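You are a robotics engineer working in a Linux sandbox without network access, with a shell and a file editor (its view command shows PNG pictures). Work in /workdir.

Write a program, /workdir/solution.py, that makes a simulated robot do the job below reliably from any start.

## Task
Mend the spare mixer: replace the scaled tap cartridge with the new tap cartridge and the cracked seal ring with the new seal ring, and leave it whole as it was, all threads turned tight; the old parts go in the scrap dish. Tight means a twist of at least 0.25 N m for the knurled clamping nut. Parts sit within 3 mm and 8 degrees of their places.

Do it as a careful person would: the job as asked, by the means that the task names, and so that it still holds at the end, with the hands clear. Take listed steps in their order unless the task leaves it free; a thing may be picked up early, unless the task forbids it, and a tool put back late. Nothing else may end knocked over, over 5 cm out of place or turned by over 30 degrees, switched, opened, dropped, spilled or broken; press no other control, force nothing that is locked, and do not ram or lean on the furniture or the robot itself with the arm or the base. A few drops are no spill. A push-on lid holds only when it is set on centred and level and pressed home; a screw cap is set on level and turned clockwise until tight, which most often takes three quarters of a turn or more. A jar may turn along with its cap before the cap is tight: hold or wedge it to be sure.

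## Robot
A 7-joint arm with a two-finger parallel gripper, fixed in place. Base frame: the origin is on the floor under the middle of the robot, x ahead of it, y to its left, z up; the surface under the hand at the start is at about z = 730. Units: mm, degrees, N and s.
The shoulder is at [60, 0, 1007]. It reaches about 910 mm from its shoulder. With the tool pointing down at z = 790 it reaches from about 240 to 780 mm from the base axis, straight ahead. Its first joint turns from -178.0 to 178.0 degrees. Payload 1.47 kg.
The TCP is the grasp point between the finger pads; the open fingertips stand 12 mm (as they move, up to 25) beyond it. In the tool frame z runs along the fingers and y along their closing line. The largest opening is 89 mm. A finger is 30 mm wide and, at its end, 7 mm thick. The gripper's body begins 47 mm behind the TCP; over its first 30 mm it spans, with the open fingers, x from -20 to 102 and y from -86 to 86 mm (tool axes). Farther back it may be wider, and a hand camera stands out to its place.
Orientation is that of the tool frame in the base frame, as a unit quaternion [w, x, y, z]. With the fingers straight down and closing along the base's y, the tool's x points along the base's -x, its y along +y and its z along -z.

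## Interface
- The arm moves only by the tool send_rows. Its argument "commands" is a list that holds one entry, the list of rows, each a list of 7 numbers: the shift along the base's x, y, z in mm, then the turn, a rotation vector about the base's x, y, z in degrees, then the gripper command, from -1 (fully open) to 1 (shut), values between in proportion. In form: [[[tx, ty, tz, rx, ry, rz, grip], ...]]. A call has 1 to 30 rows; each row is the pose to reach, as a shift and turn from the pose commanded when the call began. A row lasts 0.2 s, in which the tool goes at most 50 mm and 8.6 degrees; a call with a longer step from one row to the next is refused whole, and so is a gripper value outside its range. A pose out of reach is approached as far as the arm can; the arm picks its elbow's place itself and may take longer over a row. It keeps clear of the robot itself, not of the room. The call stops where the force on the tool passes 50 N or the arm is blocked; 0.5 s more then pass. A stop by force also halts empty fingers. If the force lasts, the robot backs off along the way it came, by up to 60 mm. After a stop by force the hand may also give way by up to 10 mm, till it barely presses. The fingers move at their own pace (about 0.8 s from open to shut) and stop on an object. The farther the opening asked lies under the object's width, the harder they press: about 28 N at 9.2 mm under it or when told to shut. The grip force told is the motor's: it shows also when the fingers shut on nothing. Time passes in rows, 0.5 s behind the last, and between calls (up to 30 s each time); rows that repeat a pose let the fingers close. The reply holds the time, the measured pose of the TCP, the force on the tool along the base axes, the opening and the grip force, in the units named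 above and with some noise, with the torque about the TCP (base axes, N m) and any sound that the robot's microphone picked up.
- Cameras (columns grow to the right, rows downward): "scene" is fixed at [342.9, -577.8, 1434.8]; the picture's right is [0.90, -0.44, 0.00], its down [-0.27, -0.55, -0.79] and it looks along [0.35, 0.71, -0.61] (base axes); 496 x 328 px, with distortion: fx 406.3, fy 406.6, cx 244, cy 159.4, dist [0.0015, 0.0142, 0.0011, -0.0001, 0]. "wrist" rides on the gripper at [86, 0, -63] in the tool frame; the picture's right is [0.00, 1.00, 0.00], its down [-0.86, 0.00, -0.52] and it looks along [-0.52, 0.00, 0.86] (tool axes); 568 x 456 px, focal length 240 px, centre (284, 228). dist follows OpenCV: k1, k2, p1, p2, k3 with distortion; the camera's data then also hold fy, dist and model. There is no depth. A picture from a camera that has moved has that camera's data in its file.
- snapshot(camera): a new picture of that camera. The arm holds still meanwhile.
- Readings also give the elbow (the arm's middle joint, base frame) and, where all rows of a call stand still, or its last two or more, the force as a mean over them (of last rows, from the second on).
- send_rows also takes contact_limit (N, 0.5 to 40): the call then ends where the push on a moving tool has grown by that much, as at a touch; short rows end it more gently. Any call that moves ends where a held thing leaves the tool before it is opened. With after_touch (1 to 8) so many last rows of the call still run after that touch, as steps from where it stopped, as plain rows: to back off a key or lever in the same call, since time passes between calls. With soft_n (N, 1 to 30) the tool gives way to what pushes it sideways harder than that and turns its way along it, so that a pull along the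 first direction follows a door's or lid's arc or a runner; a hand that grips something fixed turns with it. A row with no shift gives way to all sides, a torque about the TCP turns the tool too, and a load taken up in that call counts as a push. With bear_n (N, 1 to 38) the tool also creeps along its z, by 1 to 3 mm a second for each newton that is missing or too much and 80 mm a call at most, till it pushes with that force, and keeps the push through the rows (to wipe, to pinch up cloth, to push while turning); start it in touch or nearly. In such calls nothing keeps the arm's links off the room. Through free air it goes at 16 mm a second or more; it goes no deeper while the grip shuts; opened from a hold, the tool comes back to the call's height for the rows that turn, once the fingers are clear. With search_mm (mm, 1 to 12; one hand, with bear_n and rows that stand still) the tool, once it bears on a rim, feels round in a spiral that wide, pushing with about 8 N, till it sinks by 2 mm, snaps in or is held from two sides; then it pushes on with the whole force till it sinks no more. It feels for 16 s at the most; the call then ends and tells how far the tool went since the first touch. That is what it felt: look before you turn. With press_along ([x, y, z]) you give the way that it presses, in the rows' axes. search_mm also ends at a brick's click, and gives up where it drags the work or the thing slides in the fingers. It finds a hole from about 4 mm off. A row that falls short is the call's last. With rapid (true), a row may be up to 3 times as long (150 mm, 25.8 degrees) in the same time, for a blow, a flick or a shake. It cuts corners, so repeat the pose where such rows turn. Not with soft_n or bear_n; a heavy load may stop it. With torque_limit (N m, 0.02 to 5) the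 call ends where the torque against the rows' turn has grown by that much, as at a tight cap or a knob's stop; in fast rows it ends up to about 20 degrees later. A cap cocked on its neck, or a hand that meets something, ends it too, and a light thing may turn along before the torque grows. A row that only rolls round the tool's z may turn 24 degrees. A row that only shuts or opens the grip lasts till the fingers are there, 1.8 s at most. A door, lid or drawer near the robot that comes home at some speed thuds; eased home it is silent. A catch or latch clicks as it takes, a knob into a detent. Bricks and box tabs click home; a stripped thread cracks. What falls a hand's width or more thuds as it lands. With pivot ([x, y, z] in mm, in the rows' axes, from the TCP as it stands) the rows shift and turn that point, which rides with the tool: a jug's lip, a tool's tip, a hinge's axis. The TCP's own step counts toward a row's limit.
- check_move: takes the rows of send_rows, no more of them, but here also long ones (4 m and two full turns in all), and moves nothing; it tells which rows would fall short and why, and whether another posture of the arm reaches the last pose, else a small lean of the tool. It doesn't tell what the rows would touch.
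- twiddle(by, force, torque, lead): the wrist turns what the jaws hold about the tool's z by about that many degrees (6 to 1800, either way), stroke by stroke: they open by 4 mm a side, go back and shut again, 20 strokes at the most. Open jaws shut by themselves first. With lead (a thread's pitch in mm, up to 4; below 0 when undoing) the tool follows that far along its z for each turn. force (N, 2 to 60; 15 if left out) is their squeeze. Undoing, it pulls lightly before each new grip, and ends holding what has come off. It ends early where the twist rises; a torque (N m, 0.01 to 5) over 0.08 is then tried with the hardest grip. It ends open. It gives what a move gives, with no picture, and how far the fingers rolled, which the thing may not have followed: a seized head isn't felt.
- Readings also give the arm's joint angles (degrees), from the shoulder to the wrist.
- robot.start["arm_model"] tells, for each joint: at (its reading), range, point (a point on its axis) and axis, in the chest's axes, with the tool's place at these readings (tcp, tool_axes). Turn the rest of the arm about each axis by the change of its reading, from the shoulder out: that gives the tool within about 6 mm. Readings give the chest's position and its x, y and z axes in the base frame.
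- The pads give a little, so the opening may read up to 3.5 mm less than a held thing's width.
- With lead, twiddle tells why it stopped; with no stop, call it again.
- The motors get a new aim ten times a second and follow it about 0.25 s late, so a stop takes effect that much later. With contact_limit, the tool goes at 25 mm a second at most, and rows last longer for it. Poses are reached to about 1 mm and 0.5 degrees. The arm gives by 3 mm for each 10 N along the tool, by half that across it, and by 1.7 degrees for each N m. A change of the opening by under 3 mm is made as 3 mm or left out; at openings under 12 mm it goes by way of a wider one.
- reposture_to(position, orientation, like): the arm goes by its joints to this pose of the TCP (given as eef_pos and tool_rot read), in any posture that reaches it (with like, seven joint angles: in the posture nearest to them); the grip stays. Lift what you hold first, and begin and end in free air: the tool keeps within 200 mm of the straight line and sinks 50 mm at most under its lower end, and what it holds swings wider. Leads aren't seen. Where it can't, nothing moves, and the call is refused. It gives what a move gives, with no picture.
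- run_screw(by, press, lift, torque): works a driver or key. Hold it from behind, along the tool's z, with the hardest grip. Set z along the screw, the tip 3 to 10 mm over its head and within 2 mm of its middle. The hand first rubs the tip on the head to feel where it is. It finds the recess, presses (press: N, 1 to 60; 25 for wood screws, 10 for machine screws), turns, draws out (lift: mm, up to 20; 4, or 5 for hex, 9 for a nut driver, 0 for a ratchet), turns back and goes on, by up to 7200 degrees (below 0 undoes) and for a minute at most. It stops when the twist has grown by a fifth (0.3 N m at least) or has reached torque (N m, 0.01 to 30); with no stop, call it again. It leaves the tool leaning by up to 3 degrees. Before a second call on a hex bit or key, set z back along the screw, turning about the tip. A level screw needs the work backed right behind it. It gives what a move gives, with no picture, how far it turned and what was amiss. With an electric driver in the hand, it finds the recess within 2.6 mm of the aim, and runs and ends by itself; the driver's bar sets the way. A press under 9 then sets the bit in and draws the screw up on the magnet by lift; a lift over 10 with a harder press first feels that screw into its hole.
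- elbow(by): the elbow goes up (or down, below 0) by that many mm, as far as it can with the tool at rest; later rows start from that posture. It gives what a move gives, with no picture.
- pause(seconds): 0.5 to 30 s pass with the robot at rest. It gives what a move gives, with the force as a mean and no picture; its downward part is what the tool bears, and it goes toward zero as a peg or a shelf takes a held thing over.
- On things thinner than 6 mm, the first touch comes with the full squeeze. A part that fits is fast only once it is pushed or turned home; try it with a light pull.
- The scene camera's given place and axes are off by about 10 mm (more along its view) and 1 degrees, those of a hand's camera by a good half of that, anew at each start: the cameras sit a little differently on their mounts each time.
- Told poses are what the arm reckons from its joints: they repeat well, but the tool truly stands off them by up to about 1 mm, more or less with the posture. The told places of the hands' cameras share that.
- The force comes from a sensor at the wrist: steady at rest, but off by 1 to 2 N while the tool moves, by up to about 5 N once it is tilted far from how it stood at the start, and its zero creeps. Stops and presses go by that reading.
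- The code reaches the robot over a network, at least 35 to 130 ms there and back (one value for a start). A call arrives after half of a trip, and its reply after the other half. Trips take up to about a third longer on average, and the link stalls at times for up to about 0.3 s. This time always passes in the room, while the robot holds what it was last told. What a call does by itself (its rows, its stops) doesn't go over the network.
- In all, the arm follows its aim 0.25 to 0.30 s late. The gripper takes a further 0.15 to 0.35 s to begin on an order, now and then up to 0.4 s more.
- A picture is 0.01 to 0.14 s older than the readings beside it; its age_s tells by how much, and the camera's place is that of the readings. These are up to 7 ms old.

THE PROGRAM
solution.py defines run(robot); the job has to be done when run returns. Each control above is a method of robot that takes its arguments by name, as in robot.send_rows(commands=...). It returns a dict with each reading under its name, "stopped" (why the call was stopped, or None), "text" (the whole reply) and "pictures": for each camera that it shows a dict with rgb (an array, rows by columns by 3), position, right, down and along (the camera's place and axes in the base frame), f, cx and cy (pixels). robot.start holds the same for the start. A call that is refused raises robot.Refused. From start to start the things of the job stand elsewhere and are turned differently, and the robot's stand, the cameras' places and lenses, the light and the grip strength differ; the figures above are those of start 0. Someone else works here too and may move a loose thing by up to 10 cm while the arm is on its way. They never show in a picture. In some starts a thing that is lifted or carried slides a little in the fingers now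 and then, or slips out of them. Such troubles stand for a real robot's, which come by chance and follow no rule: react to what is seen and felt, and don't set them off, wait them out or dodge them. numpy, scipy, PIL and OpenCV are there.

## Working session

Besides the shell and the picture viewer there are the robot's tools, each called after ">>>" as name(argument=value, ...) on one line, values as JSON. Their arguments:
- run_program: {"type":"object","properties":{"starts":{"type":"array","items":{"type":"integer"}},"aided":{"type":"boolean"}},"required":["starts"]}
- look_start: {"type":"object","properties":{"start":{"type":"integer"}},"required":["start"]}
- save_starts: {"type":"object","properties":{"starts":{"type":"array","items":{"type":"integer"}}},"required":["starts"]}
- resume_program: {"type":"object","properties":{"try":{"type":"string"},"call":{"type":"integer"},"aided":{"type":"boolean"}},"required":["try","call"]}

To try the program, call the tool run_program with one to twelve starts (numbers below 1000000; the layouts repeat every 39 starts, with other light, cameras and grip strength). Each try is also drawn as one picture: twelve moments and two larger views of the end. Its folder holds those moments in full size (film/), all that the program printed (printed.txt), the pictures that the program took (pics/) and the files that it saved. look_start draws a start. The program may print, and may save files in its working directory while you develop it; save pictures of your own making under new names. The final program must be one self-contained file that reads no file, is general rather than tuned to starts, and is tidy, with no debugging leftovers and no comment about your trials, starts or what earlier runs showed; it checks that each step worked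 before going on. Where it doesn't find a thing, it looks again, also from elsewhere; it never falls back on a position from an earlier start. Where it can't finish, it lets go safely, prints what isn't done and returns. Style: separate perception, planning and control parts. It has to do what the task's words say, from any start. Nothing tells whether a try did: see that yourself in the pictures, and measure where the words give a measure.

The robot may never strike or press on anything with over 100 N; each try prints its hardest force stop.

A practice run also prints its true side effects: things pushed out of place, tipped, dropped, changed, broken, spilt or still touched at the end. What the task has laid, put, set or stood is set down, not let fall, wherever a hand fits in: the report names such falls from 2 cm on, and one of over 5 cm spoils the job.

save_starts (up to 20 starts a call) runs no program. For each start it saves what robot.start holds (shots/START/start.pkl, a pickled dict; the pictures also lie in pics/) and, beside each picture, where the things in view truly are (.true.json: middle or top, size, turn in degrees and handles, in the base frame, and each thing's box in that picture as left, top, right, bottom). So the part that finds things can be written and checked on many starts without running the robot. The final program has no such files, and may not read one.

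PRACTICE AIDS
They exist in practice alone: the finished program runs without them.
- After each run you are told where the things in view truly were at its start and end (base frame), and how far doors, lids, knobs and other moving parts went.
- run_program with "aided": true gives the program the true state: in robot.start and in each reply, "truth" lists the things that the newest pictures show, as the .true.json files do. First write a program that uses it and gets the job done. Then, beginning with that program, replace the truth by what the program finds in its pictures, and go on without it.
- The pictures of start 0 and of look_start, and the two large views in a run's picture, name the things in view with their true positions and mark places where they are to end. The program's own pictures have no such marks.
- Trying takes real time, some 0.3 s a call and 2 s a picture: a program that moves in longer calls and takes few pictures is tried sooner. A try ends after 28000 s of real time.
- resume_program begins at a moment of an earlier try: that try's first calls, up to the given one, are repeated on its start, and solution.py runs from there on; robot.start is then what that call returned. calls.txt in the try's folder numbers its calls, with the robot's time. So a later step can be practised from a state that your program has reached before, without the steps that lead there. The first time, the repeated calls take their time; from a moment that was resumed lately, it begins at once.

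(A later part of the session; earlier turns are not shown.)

```bash
cd /workdir; cat src/3_perception.py; cat dev/lib.py; cat dev/t1.py; cat dev/base.py
```

```text
# =====================================================================================
# Perception
# =====================================================================================

class View:
    """A picture with its camera's pose, prepared for finding edges and colours."""

    def __init__(self, picture, camera, masks=()):
        """Masks are the shapes, with poses, that stand in the way whatever is looked at."""
        self.camera, self.masks = camera, list(masks)
        self.focal, self.centre = picture["f"], np.array([picture["cx"], picture["cy"]])
        rgb = np.asarray(picture["rgb"]).astype(np.float32)
        self.size = np.array(rgb.shape[1::-1])
        self.rgb = rgb
        red, green, blue = cv2.split(rgb / np.median(rgb.reshape(-1, 3), axis=0).clip(10))
        self.image = cv2.merge([(red + green + blue) / 3, 0.9 * (blue - red),
                                0.9 * (green - (red + blue) / 2)]).astype(np.float32)
        smooth = cv2.GaussianBlur(self.image, (0, 0), 0.8)
        self.slope = (cv2.Sobel(smooth, cv2.CV_32F, 1, 0, scale=0.125),
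                      cv2.Sobel(smooth, cv2.CV_32F, 0, 1, scale=0.125))
        across, down = self.slope
        energy = (across ** 2 + down ** 2).sum(axis=2)
        self.grain = float(np.sqrt(np.percentile(energy, 30)))
        peak = cv2.dilate(energy, np.ones((3, 3), np.uint8))
        scale = 1.0 / (peak + (3.0 * self.grain) ** 2)
        self.bearing = cv2.merge([(across ** 2 - down ** 2).sum(axis=2) * scale,
                                  2 * (across * down).sum(axis=2) * scale])

    @property
    def eye(self):
        return self.camera[:3, 3]

    def project(self, points):
        local = (points - self.eye) @ self.camera[:3, :3]
        return self.centre + self.focal * local[..., :2] / np.maximum(local[..., 2:], 1.0)

    def shows(self, points, margin=4):
        pixels = self.project(points)
        ahead = (points - self.eye) @ self.camera[:3, 2] > 20
        return ahead & ((pixels > margin) & (pixels < self.size - 1 - margin)).all(axis=-1)

    def on_plane(self, pixels, z):
        """The points at this height that the pixels show."""
        pixels = np.asarray(pixels, float)
        rays = np.concatenate([(pixels - self.centre) / self.focal, pixels[..., :1] * 0 + 1], -1)
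        rays = rays @ self.camera[:3, :3].T
        return self.eye + rays * (z - self.eye[2]) / np.minimum(rays[..., 2:], -1e-3)

    def outline(self, shape, pose, others=(), spacing=3.0):
        """A shape's edge points in this picture (in the shape's frame) and their normals."""
        step = spacing * np.linalg.norm(pose[:3, 3] - self.eye) / self.focal
        points, tangents = visible_edges(shape, pose, self.eye, step, [*self.masks, *others])
        shown = self.shows(apply(pose, points))
        points, tangents = points[shown], tangents[shown]
        along = unit(self.project(apply(pose, points + 0.2 * tangents))
                     - self.project(apply(pose, points)))
        return points, along[:, ::-1] * (1, -1)

    def agreement(self, pixels, normals, blur=0.0):
        """How well the picture's edges run as the given ones do, from -1 to 1 for each pixel."""
        field = cv2.GaussianBlur(self.bearing, (0, 0), blur) if blur else self.bearing
        double = np.c_[normals[:, 0] ** 2 - normals[:, 1] ** 2, 2 * normals[:, 0] * normals[:, 1]]
        return (read_at(field, pixels) * double).sum(axis=-1)

    def nearest_edges(self, pixels, normals, reach):
        """How far along each normal the likeliest edge lies, and how sure that edge is."""
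        offsets = np.arange(-reach - 0.5, reach + 0.51, 0.5)
        spots = pixels[:, None] + offsets[:, None] * normals[:, None]
        side = normals[:, None, ::-1] * (1, -1)
        slope = sum(read_at(part, spots + aside * side) * normals[:, None, axis, None]
                    for axis, part in enumerate(self.slope) for aside in (-1.0, 0.0, 1.0))
        strength = np.linalg.norm(slope, axis=2) / 3
        before, here, after = strength[:, :-2], strength[:, 1:-1], strength[:, 2:]
        merit = np.sqrt(here) * np.exp(-0.5 * (offsets[1:-1] / reach) ** 2)
        merit *= (here >= before) & (here > after)
        best = np.arange(len(pixels)), merit.argmax(axis=1)
        before, here, after = before[best], here[best], after[best]
        fine = 0.25 * (after - before) / np.maximum(2 * here - before - after, 1e-9)
        sure = here ** 2 / (here ** 2 + (3.0 * self.grain) ** 2) * (merit[best] > 0)
        return offsets[1:-1][best[1]] + fine.clip(-0.5, 0.5), sure


def read_at(image, pixels):
    """The picture's values at an array of pixels, interpolated."""
    flat = pixels.reshape(-1, 2).astype(np.float32)
    padded = np.zeros((len(flat) // 1024 + 1) * 1024, np.complex64).view(np.float32).reshape(-1, 2)
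    padded[:len(flat)] = flat
    values = cv2.remap(image, padded.reshape(-1, 1024, 2), None, cv2.INTER_LINEAR)
    return values.reshape(len(padded), -1)[:len(flat)].reshape(pixels.shape[:-1] + image.shape[2:])


def best_slide(view, pixels, normals, reach):
    """The shift of an outline, within so many pixels, that lays it best on the picture's edges."""
    steps = np.arange(-reach, reach + 0.1)
    slides = np.stack(np.meshgrid(steps, steps), axis=-1).reshape(-1, 2)
    score = view.agreement(pixels + slides[:, None], normals, 0.8).mean(axis=1)
    return slides[(score * (1 - 0.15 * (slides ** 2).sum(axis=1) / reach ** 2)).argmax()]


def nudged(pose, change):
    return pose @ shift(change[:3]) @ turn(change[3:])


def fit(shape, guess, views, spread, others=(), slide=0, frame=None, mount=None):
    """Lay a shape's edges on the pictures.

    Spread is how far the guess may be off along and about the axes of the frame (the shape's own
    if left out).  With a spread for the mount, the views' cameras are corrected as well.  Gives
    the pose, the share of the edges that were found, and the correction of the cameras.
    """
    frame = guess if frame is None else frame
    prior = 1.0 / np.maximum(np.r_[spread, np.zeros(6) if mount is None else mount], 1e-5) ** 2
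    cameras = [view.camera for view in views]
    state, pose = np.zeros(12), guess
    for stage, reach in enumerate((4.0, 3.0, 2.5, 2.0, 1.5)):
        matches = []
        for view in views:
            points, normals = view.outline(shape, pose, others)
            if len(points) >= 6:
                pixels = view.project(apply(pose, points))
                if slide and stage == 0:
                    pixels += best_slide(view, pixels, normals, slide)
                offsets, sure = view.nearest_edges(pixels, normals, reach)
                matches.append((view, points, normals, (pixels * normals).sum(axis=1) + offsets, sure))
        if not matches:
            return guess, 0.0, np.eye(4)
        for width in (30.0, 4.0, 2.0) if slide and stage == 0 else (0.6 * reach,) * 3:
            rows, misses, weights = (np.concatenate(part) for part in zip(
                *(linearise(nudged(frame, state[:6]), pose, *match) for match in matches)))
            weights = weights / (1 + (misses / width) ** 2) ** 2
            normal = rows.T @ (rows * weights[:, None])
            state -= np.linalg.solve(normal + np.diag(prior), rows.T @ (weights * misses) + prior * state)
            pose = nudged(frame, state[:6]) @ inverse(frame) @ guess
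            for view, camera in zip(views, cameras):
                view.camera = nudged(camera, state[6:])
    return pose, float(weights.mean()), nudged(np.eye(4), state[6:])


def linearise(frame, pose, view, points, normals, targets, sure):
    """How far the edge points miss their edges, and how that changes with shape and camera."""
    world = apply(pose, points)
    local = apply(inverse(view.camera), world)
    pull = np.c_[normals, -(normals * local[:, :2]).sum(axis=1) / local[:, 2]] * view.focal / local[:, 2:]
    framed = pull @ view.camera[:3, :3].T @ frame[:3, :3]
    rows = np.c_[framed, np.radians(np.cross(apply(inverse(frame), world), framed)),
                 -pull, -np.radians(np.cross(local, pull))]
    return rows, (view.project(world) * normals).sum(axis=1) - targets, sure
import glob,pickle,os
import numpy as np,cv2
np.set_printoptions(precision=2,suppress=True,linewidth=200)
for f in sorted(glob.glob('/workdir/src/[0-8]_*.py')): exec(compile(open(f).read(),f,'exec'))
NOM=np.eye(4); _a=np.radians(31.15); NOM[:3,:3]=np.c_[[0,1,0],[-np.cos(_a),0,-np.sin(_a)],[-np.sin(_a),0,np.cos(_a)]]; NOM[:3,3]=[86,0,-63]
def oldview(f,mode='eef',fix=np.eye(4)):
    d=pickle.load(open(f,'rb'))
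    C=np.eye(4); C[:3,:3]=np.c_[d['right'],d['down'],d['along']]; C[:3,3]=d['position']
    u,s,vt=np.linalg.svd(C[:3,:3]); C[:3,:3]=u@vt
    T=np.eye(4); T[:3,:3]=d['R']; T[:3,3]=d['p']
    if mode=='mix': T[:3,:3]=(C@inverse(NOM))[:3,:3]
    if mode!='cam': C=T@NOM
    w=d['width']/2; e=np.interp(d['width'],[0,20,35,45,55,70,89],[24.2,25.1,24.4,23.5,21.9,18.7,12])
    m=[Block((-17,s*(w+.5),e+2),(17,s*(w+16),-40)) for s in(-1,1)]
    v=View(d,C@fix,[(m,T)]); v.d=d; v.tool=T; v.name=f; v.truth={t['name']:t for t in d['truth'] or []}
    return v
def draw(v,items,centre,half=80,k=4,others=()):
    c=np.round(v.project(np.array(centre,float))).astype(int); x0,y0=c-half
    im=np.clip((v.rgb/255.)**0.7*255*1.3,0,255).astype(np.uint8)[:,:,::-1]
    M=np.array([[k,0,-x0*k],[0,k,-y0*k]],float)
    im=cv2.warpAffine(im,M,(2*half*k,2*half*k),flags=cv2.INTER_CUBIC)
    for i,(sh,po) in enumerate(items):
        P,N=v.outline(sh,po,[it for j,it in enumerate(items) if j!=i]+list(others))
        for u in v.project(apply(po,P)):
            cv2.circle(im,tuple(np.round((u-[x0,y0])*k*16).astype(int)),14,(0,255,0),-1,cv2.LINE_AA,4)
    cv2.putText(im,getattr(v,'name','')[-18:],(4,14),0,0.45,(0,255,255),1)
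    return im
def sheet(ims,cols,out='/workdir/tmp/m.png'):
    ims=list(ims)
    while len(ims)%cols: ims.append(ims[0]*0)
    cv2.imwrite(out,np.vstack([np.hstack(ims[r:r+cols]) for r in range(0,len(ims),cols)]))
def placed(shape,pose):
    import copy
    out=[]
    for s in shape:
        s=copy.copy(s); s.pose=pose@s.pose; out.append(s)
    return out
def dims(sets,shape,reach=2.5):
    """sets: list of (views,pose,others). prints LSQ corrections of the shape's dimensions"""
    for si,s in enumerate(shape):
        A=[];b=[];W=[]
        for views,pose,others in sets:
          for v in views:
            rest=[o for o in shape if o is not s]
            P,N=v.outline([s],pose,[(rest,pose),*others],1.5)
            if len(P)<3: continue
            px=v.project(apply(pose,P)); off,sure=v.nearest_edges(px,N,reach)
            L=apply(inverse(s.pose),P); G=pose@s.pose
            g=np.stack([((v.project(apply(G,L+e*0.1))-px)*N).sum(1)*10 for e in np.eye(3)],1)
            if isinstance(s,Block):
                J=np.concatenate([g*(abs(L-s.low)<1e-4),g*(abs(L-s.high)<1e-4)],1)
            else:
                r=np.hypot(L[:,0],L[:,1]); gr=(g[:,:2]*L[:,:2]).sum(1)/r; n=len(s.outline)
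                J=np.zeros((len(P),2*n+3)); J[:,-3:]=g*(0 if np.allclose(s.pose[:2,3],0) else 1)
                done=np.zeros(len(P),bool)
                for i in s.rims:
                    m=(abs(r-s.outline[i,0])<1e-4)&(abs(L[:,2]-s.outline[i,1])<1e-4); done|=m
                    J[m,2*i]=gr[m]; J[m,2*i+1]=g[m,2]
                for i in s.flanks:
                    t=(L[:,2]-s.outline[i,1])/(s.outline[i+1,1]-s.outline[i,1])
                    m=~done&(t>0)&(t<1)&(abs(r-(s.outline[i,0]*(1-t)+s.outline[i+1,0]*t))<1e-3)
                    J[m,2*i]=gr[m]*(1-t[m]); J[m,2*i+2]=gr[m]*t[m]
            A.append(J);b.append(off);W.append(sure)
        if not A: continue
        A=np.vstack(A);b=np.concatenate(b);W0=np.concatenate(W); x=np.zeros(A.shape[1])
        for wd in (3,2,1,.7,.7):
            W=W0/(1+((b-A@x)/wd)**2)**2
            x=np.linalg.solve(A.T@(A*W[:,None])+np.eye(len(x))*.3,A.T@(W*b))
        if isinstance(s,Block): print(si,'block',s.low+x[:3],s.high+x[3:],'n',len(b),'w %.2f'%W.mean())
        else: print(si,'lathe',[(i,tuple(np.round(s.outline[i]+x[2*i:2*i+2],1).tolist()),round(float(W[abs(A[:,2*i])>1e-9].mean()),2)) for i in range(len(s.outline)) if abs(A[:,2*i]).sum()>0],'shift',x[-3:],'n',len(b))
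exec(open('dev/lib.py').read())
import time
S=mixer_shape()+placed(handle_shape(),shift(0,0,146))+placed(dome_shape(),shift(0,0,104))
sets=[]
for mode in ('cam','eef','mix'):
  sets=[]
  for s,xy in ((13,(615,58)),(24,(615,8)),(36,(615,7))):
    V=[oldview(f'runs/029_start{s}/v{k:02d}.pkl',mode) for k in range(1,12)]
    t=time.time()
    po,q,fix=fit(S,upright(*xy,730,-90),V,(5,5,0,0,0,3),slide=12,mount=(8,8,8,1,1,1))
    print(mode,s,po[:3,3],heading(po[:3,0]),'q %.3f'%q,fix[:3,3],turn_between(np.eye(4),fix),time.time()-t)
    sets.append((V,po,[]))
dims(sets,S)
V,po,_=sets[0]
sheet([draw(V[k],[(S,po)],apply(po,[30,0,100]),105,3) for k in (0,2,3,5,7,9)],3)
import numpy as np, cv2, pickle
from scipy.spatial.transform import Rotation as Rot
np.set_printoptions(precision=1,suppress=True,linewidth=200)
DOWN=np.diag([-1.,1.,-1.])
def rz(d): return Rot.from_euler('z',d,degrees=True).as_matrix()
def ry(d): return Rot.from_euler('y',d,degrees=True).as_matrix()
def rx(d): return Rot.from_euler('x',d,degrees=True).as_matrix()
def qmat(q): return Rot.from_quat([q[1],q[2],q[3],q[0]]).as_matrix()
def wrap(a): return (a+180)%360-180
def yawof(R):
    M=R@DOWN.T
    return np.degrees(np.arctan2(M[1,0],M[0,0]))
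class A:
    def __init__(s,robot,grip=-1):
        s.r=robot; s.last=robot.start; s.grip=grip; s.n=0
        s.truth={}
        s.upd(robot.start); s.sync()
    def sync(s): s.cp=s.p.copy(); s.cR=s.R.copy()
    def upd(s,r,tag=None):
        s.last=r; s.n+=1
        s.p=np.array(r['eef_pos'],float); s.R=qmat(r['tool_rot']); s.F=np.array(r['contact_force']); s.w=r['width']
        for t in r.get('truth',[]) or []:
            s.truth[t['name']]=t
        if tag is not None:
            extra=[l for l in r['text'].split('\n') if not l.split(':')[0] in ('time_s','eef_pos','tool_rot','contact_force','wrist_torque','width','gripper_force','elbow','chest position','chest axes','joint angles','mean force') and not l.startswith('joints allow')]
            print(f"[{s.n-1} {tag}] p={s.p} y={yawof(s.R):.1f} F={s.F} Tz={r['wrist_torque'][2]} w={r['width']} g={r['gripper_force']:.0f} j7={r['joint angles'][6]:.0f}",' | '.join(e.split('; the commanded')[0] for e in extra)[:300])
        return r
    def rows(s,rows,tag=None,**k):
        rows=np.array(rows,float)
        r=s.upd(s.r.send_rows(commands=[rows.tolist()],**k),tag)
        if r['stopped'] or 'soft_n' in k or 'bear_n' in k or 'out of reach' in r['text']:
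            d=rows[-1,:3]
            if r['stopped'] and "row's line" in r['stopped'] and np.linalg.norm(d)>0.1 and not rows[:,3:6].any():
                s.cp=s.cp+d*np.dot(s.p-s.cp,d)/np.dot(d,d)
            else: s.sync()
        else:
            s.cp=s.cp+rows[-1,:3]; s.cR=Rot.from_rotvec(rows[-1,3:6],degrees=True).as_matrix()@s.cR
        return r
    def go(s,p=None,R=None,grip=None,step=30,astep=7.5,tag=None,hold=1,**k):
        p=s.cp if p is None else np.array(p,float); R=s.cR if R is None else R
        if grip is not None: s.grip=grip
        while True:
            d=p-s.cp; w=Rot.from_matrix(R@s.cR.T).as_rotvec(degrees=True)
            n=int(max(1,np.ceil(np.linalg.norm(d)/step),np.ceil(np.linalg.norm(w)/astep)))
            m=min(n,30-hold)
            rows=[[*(d*(i+1)/n),*(w*(i+1)/n),s.grip] for i in range(m)]
            if m==n: rows+=[rows[-1]]*hold
            r=s.rows(rows,tag,**k)
            if (r['stopped'] or 'out of reach' in r['text']) and not tag: print('!!',r['stopped'],r['text'][-300:])
            if m==n or r['stopped'] or 'out of reach' in r['text']: return r
    def roll(s,deg,dz=0,step=20,tag=None,**k):
        n=int(np.ceil(abs(deg)/step))
        return s.rows([[0,0,dz*(i+1)/n,0,0,deg*(i+1)/n,s.grip] for i in range(n)],tag,**k)
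    def width(s,w,n=2,tag=None):
        s.grip=float(np.clip(1-2*w/89,-1,1))
        return s.rows([[0,0,0,0,0,0,s.grip]]*n,tag)
    def snap(s,name,cam='wrist'):
        r=s.r.snapshot(camera=cam); s.n+=1
        for t in r.get('truth',[]) or []:
            s.truth[t['name']]=t
        d=dict(r['pictures'][cam]); d['p']=s.p; d['R']=s.R; d['width']=s.last['width']; d['truth']=r.get('truth')
        pickle.dump(d,open(f'{name}.pkl','wb'))
        cv2.imwrite(f'{name}.png',d['rgb'][:,:,::-1])
        return d
    def look(s,target,dist,yaw=0,pitch=0,**k):
        R=rz(yaw)@ry(-(pitch-31.1))@DOWN
        ax=R@np.array([-0.517,0,0.856])
        cam=np.array(target)-ax*dist
        return s.go(cam-R@np.array([86,0,-63]),R,**k)
    def tr(s,*names):
        for n,t in s.truth.items():
            if not names or any(k in n for k in names): print('   TRUTH',n,t.get('centre'),t['yaw'],t.get('tilt'),t.get('foot_top_z'))
    def touch(s,dz,lim=5,tag='touch',step=2):
        n=int(np.ceil(abs(dz)/step))
        return s.rows([[0,0,dz*(i+1)/n,0,0,0,s.grip] for i in range(n)],tag,contact_limit=lim)
    def rep(s,p,yaw,j7):
        q=Rot.from_matrix(rz(yaw)@DOWN).as_quat()
        az=np.degrees(np.arctan2(p[1],p[0]))
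        s.upd(s.r.reposture_to(position=list(map(float,p)),orientation=[q[3],*q[:3]],like=[az,0,0,80,0,80,j7]),'rep'); s.cp=np.array(p,float); s.cR=rz(yaw)@DOWN
```

View /workdir/start0/pics/000_scene.png

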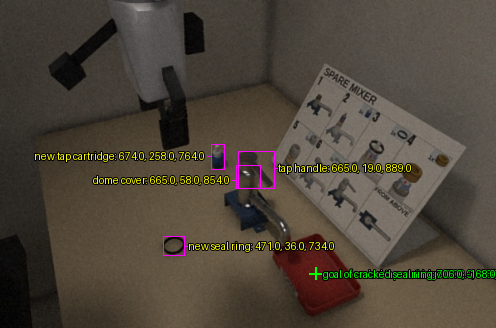

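```bash
cd /workdir; cat dev/mt.py; cat dev/e21.py; python dev/mt.py tmp/m.png 3 1 runs/029_start13/v00.png runs/029_start13/v01.png runs/029_start13/v04.png runs/029_start13/v12.png runs/029_start13/v14.png runs/029_start13/v16.png; cat shots/13/pics/*wrist.true.json | head -150
```

```text
import sys,cv2,numpy as np
# usage: mt.py out cols scale files...
out,cols,sc=sys.argv[1],int(sys.argv[2]),float(sys.argv[3])
ims=[]
for f in sys.argv[4:]:
    crop=None
    if '@' in f: f,c=f.split('@'); crop=list(map(int,c.split(',')))
    im=cv2.imread(f)
    if crop: im=im[crop[1]:crop[3],crop[0]:crop[2]]
    im=np.clip((im/255.)**0.75*255*1.25,0,255).astype(np.uint8)
    im=cv2.resize(im,None,fx=sc,fy=sc,interpolation=cv2.INTER_CUBIC)
    cv2.putText(im,'/'.join(f.split('/')[-2:])[:-4],(5,16),0,0.5,(0,255,255),1)
    ims.append(im)
h=max(i.shape[0] for i in ims);w=max(i.shape[1] for i in ims)
ims=[cv2.copyMakeBorder(i,0,h-i.shape[0],0,w-i.shape[1],0) for i in ims]
while len(ims)%cols: ims.append(ims[0]*0)
cv2.imwrite(out,np.vstack([np.hstack(ims[r:r+cols]) for r in range(0,len(ims),cols)]))
def run(robot):
    a=A(robot); T=a.truth
    mx,my=T['dome cover']['centre'][:2]
    a.rep([mx-100,my,1080],-90,-90)
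    k=0
    def view(t,d,yaw,pitch):
        nonlocal k
        a.look(t,d,yaw,pitch); a.snap(f'v{k:02d}'); k+=1
    M=[mx,my,820]
    view([mx-40,my-40,730],480,-50,25)
    view(M,260,-50,31); view(M,260,-90,31); view(M,260,-90,60); view(M,220,-90,10)
    view(M,260,-135,31); view(M,240,-180,20); view(M,260,-225,31); view(M,260,-270,31); view(M,260,-310,31)
    view([mx,my-60,820],280,-320,62); view([mx,my-60,820],280,-320,20)
    a.go([mx-100,my,1050]); a.go(None,rz(-220)@DOWN); a.go(None,rz(-90)@DOWN)
    c=T['new tap cartridge']['centre']; a.go([c[0]-40,c[1],1000]);
    for yaw,p,d in ((-40,31,220),(-40,40,150),(-90,40,150),(-140,40,150)): view(c,d,yaw,p)
    a.go([*a.cp[:2],1000])
    c=T['scrap dish']['top']; a.go([c[0]-40,c[1],1000],rz(-90)@DOWN)
    for yaw,p,d in ((-60,31,300),(-130,20,300),(-240,31,300)): view(c,d,yaw,p)
    a.tr()
{"time_s": 0.0, "things": [{"name": "new tap cartridge", "centre": [523.0, 268.0, 764.0], "size": [35.0, 37.0, 68.0], "yaw": 6.0, "tilt": 0, "foot_top_z": [730.0, 798.0], "box": [382, 217, 409, 246]}, {"name": "new seal ring", "centre": [521.0, 97.0, 734.0], "size": [47.0, 47.0, 8.0], "yaw": 177.0, "tilt": 0, "foot_top_z": [730.0, 738.0], "box": [292, 213, 317, 236]}, {"name": "dome cover", "centre": [615.0, 58.0, 854.0], "size": [53.0, 53.0, 41.0], "yaw": -90.0, "tilt": 0, "foot_top_z": [834.0, 875.0], "box": [268, 287, 300, 318]}, {"name": "tap handle", "centre": [615.0, 19.0, 889.0], "size": [122.0, 44.0, 26.0], "yaw": -90.0, "tilt": 0, "foot_top_z": [876.0, 902.0], "box": [220, 308, 298, 339]}, {"name": "scrap dish", "top": [609.0, -200.0, 734.0], "size": [154.0, 114.0], "yaw": -122.0}]}
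```

View /workdir/tmp/m.png

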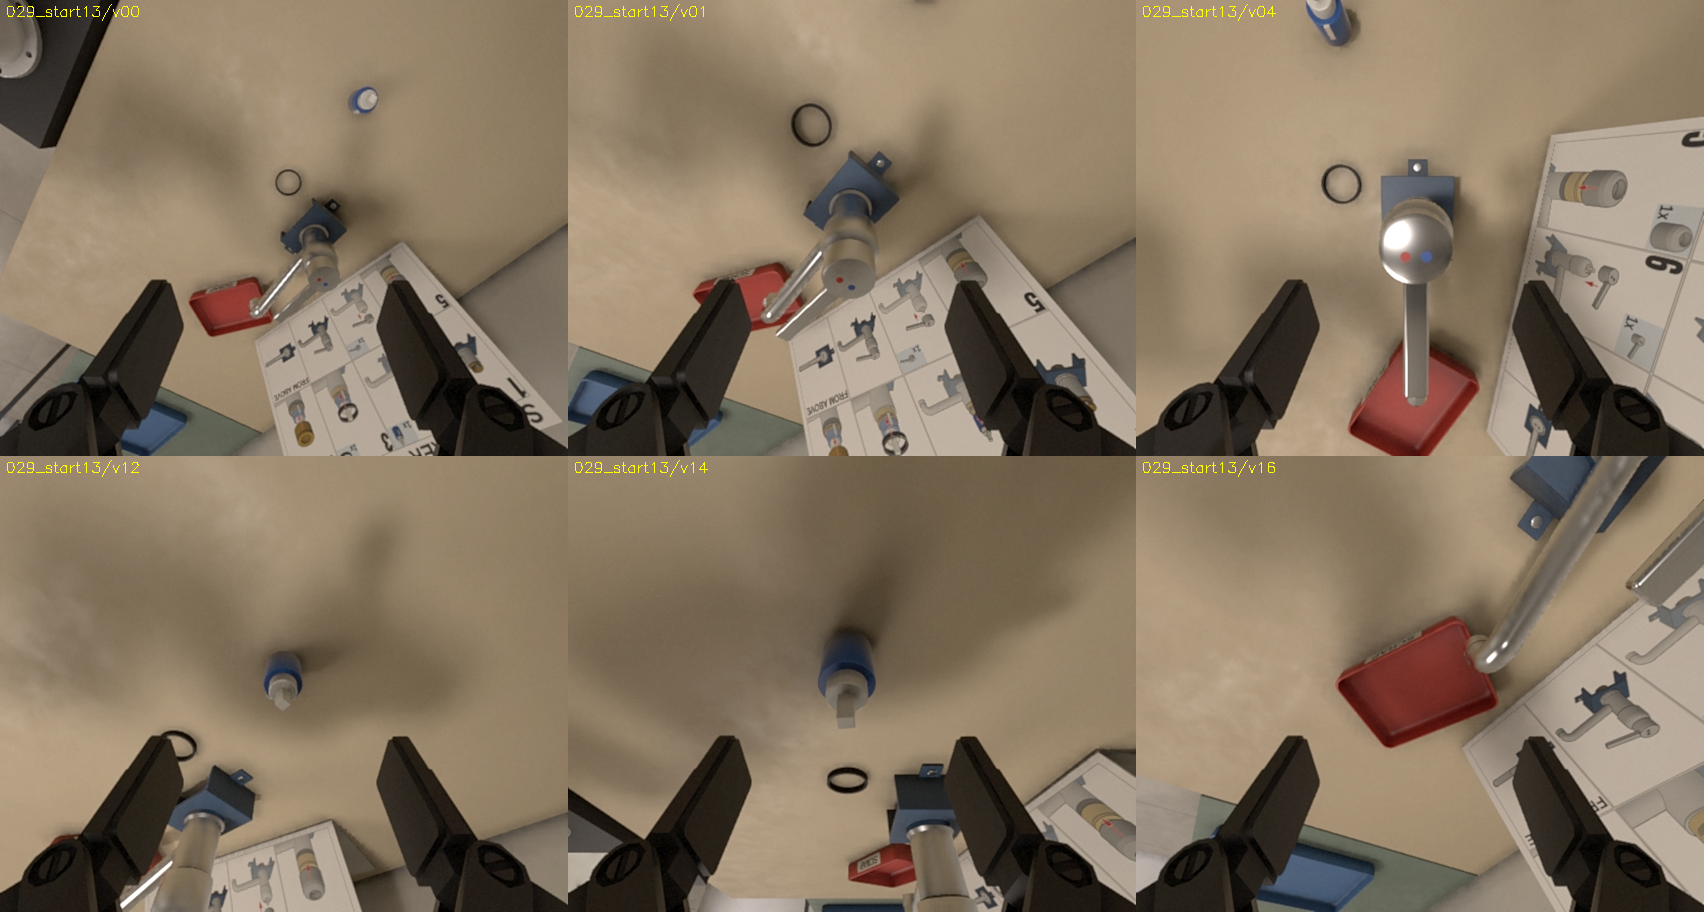

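```bash
cd /workdir; for r in 016 022 023 025 026 027 028; do echo $r: $(ls runs/${r}_*/*.pkl | xargs -n1 basename | tr '\n' ' '); done; ls -d runs/*; python dev/mt.py tmp/m.png 4 1.6 $(for f in runs/016_*/a2.png runs/016_*/a4.png runs/016_*/b0.png runs/016_*/b2.png runs/022_*/k00.png runs/022_*/k02.png runs/022_*/k04.png runs/022_*/k07.png runs/023_*/k20.png runs/023_*/k22.png runs/025_*/k00.png runs/025_*/k03.png; do echo $f@144,90,424,370; done)
```

```text
016: a2.pkl a3.pkl a4.pkl a5.pkl b0.pkl b1.pkl b2.pkl b3.pkl
022: k00.pkl k01.pkl k02.pkl k03.pkl k04.pkl k05.pkl k06.pkl k07.pkl k08.pkl k09.pkl z.pkl
023: k00.pkl k01.pkl k02.pkl k03.pkl k10_762.pkl k114_765.pkl k128_766.pkl k130_744.pkl k130_755.pkl k130_766.pkl k20.pkl k21.pkl k22.pkl k23.pkl z.pkl
025: k00.pkl k01.pkl k02.pkl k03.pkl k04.pkl k05.pkl k06.pkl k07.pkl k08.pkl k10_857.pkl k116_861.pkl k131_855.pkl k131_865.pkl k20.pkl z.pkl
026: k08.pkl k125_866.pkl k131_855.pkl k131_866.pkl k20.pkl k21.pkl k22.pkl n0.pkl n1.pkl n2.pkl n3.pkl n4.pkl z.pkl
027: d1.pkl d2.pkl d3.pkl d4.pkl d5.pkl d6.pkl d7.pkl t0.pkl t1.pkl t2.pkl t3.pkl t4.pkl u0.pkl u1.pkl u2.pkl z.pkl
028: h0.pkl h00.pkl h1.pkl h2.pkl h3.pkl h4.pkl h5.pkl h6.pkl h7.pkl h9.pkl z.pkl
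runs/002_start1
runs/004_start0
runs/005_start0
runs/006_start0
runs/007_start0
runs/008_start0
runs/009_start0
runs/010_start0
runs/011_start1
runs/012_start1
runs/013_start1
runs/014_start1
runs/015_start1
runs/016_start1
runs/017_start1
runs/018_start1
runs/019_start1
runs/020_start1
runs/021_start1
runs/022_start1
runs/023_start1
runs/024_start1
runs/025_start1
runs/026_start1
runs/027_start1
runs/028_start1
runs/029_start13
runs/029_start24
runs/029_start36
```

View /workdir/tmp/m.png

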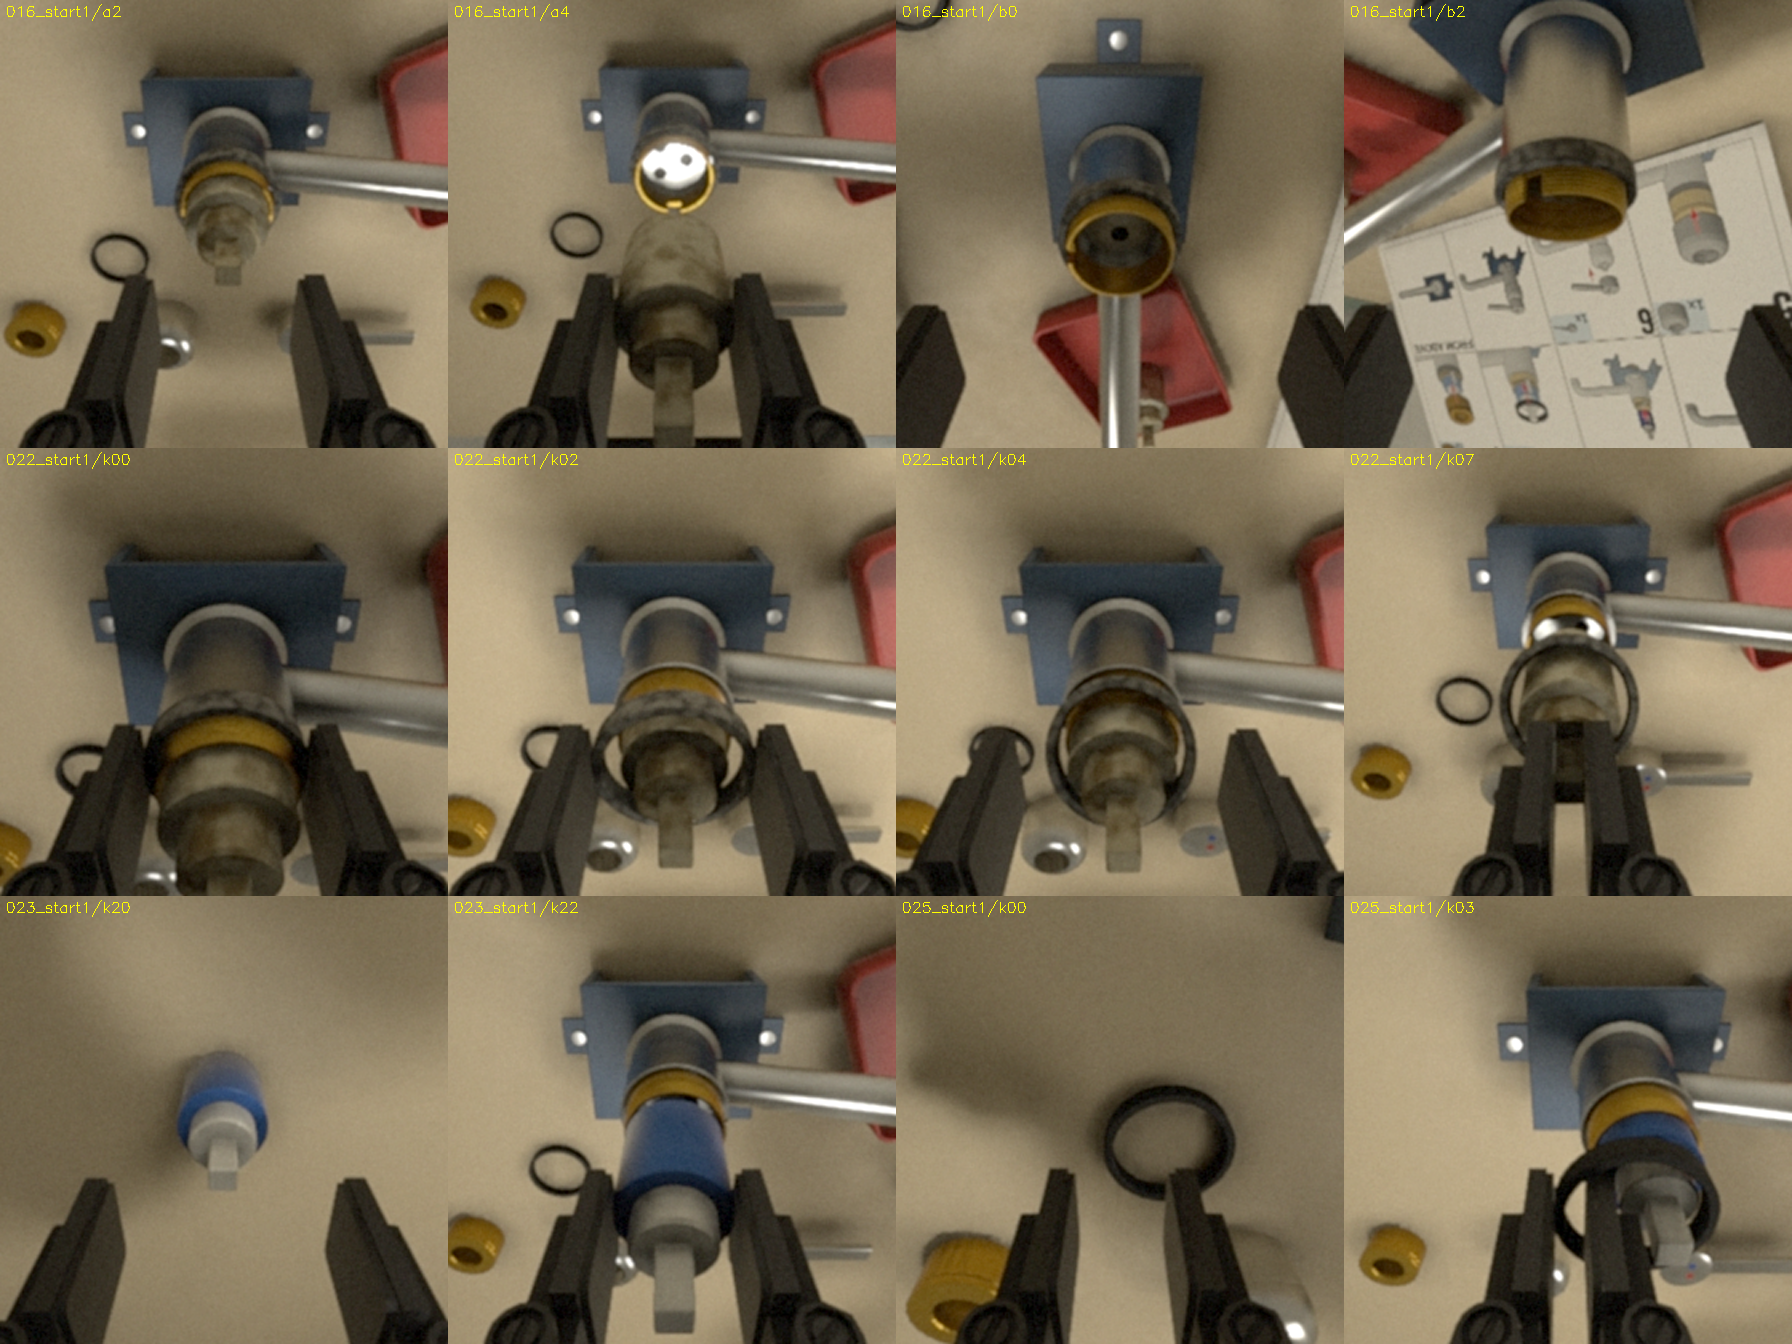

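```bash
cd /workdir; python dev/mt.py tmp/m.png 5 1.3 $(for f in runs/025_*/k01.png runs/025_*/k05.png runs/025_*/k07.png runs/025_*/k08.png runs/026_*/k20.png runs/026_*/k22.png runs/026_*/n0.png runs/026_*/n1.png runs/026_*/n3.png runs/027_*/t0.png runs/027_*/t3.png runs/027_*/d1.png runs/027_*/d3.png runs/027_*/d5.png runs/028_*/h00.png runs/028_*/h1.png runs/028_*/h3.png runs/028_*/h5.png runs/023_*/k01.png runs/023_*/z.png; do echo $f@144,110,424,390; done); cat dev/e15.py | head -70; ls dev
```

```text
def run(robot):
    a=A(robot,1); a.snap('z','scene'); T=a.truth
    mx,my=615,7.6
    R=rz(-180)@DOWN
    x,y=500,-200
    a.go([x,y,1000],R); a.go([x,y,815]); a.touch(-14,3,step=1); a.snap('k00'); a.tr('crack','scaled')
    a.width(62); a.snap('k01'); a.tr('crack','scaled')
    c=np.array([x+4,y,759.5])
    a.go(c+[0,0,19]); a.width(0,tag='ring'); a.snap('k02'); a.tr('crack','scaled')
    def pose(c,th):
        Rr=ry(th)@R
        return c-Rr[:,2]*19,Rr
    for cc,th in (([x+4,y,762],0),([x+3,y,765],-14),([x+1,y,766],-28),([x,y,766],-30),([x,y,755],-30),([x,y,744],-30)):
        a.go(*pose(np.array(cc),th),step=3,astep=3,tag='lev'); a.snap(f'k1{-th}_{cc[2]}'); a.tr('crack','scaled')
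    a.width(60); a.go(a.cp-a.cR[:,2]*90); a.snap('k03'); a.tr('crack','scaled')
    a.go([x,y,965],R)
    # new cartridge
    cx,cy=714,239
    a.go([cx-20,cy-20,965],rz(-135)@DOWN);a.go([cx,cy,900],rz(-85)@DOWN,tag='t');
    a.roll(-180,tag='roll'); a.width(60); a.go([cx,cy,830],rz(-265)@DOWN); a.snap('k20'); a.go([cx,cy,784],tag='dn'); a.width(0,tag='grip'); a.snap('k21'); a.tr('new tap')
    a.go([cx,cy,900],step=20); a.go([cx-30,cy-30,970],step=20); a.go([mx,my,970],rz(-180)@DOWN); a.go([mx,my,910],tag='pre'); a.snap('k22'); a.tr('new tap')
    a.touch(-40,6,step=1.5); a.snap('k23'); a.tr('new tap')
base.py
e1.py
e10.py
e11.py
e12.py
e13.py
e14.py
e15.py
e16.py
e17.py
e18.py
e19.py
e2.py
e20.py
e21.py
e3.py
e4.py
e5.py
e6.py
e7.py
e8.py
e9.py
lib.py
meas.py
mt.py
t1.py
```

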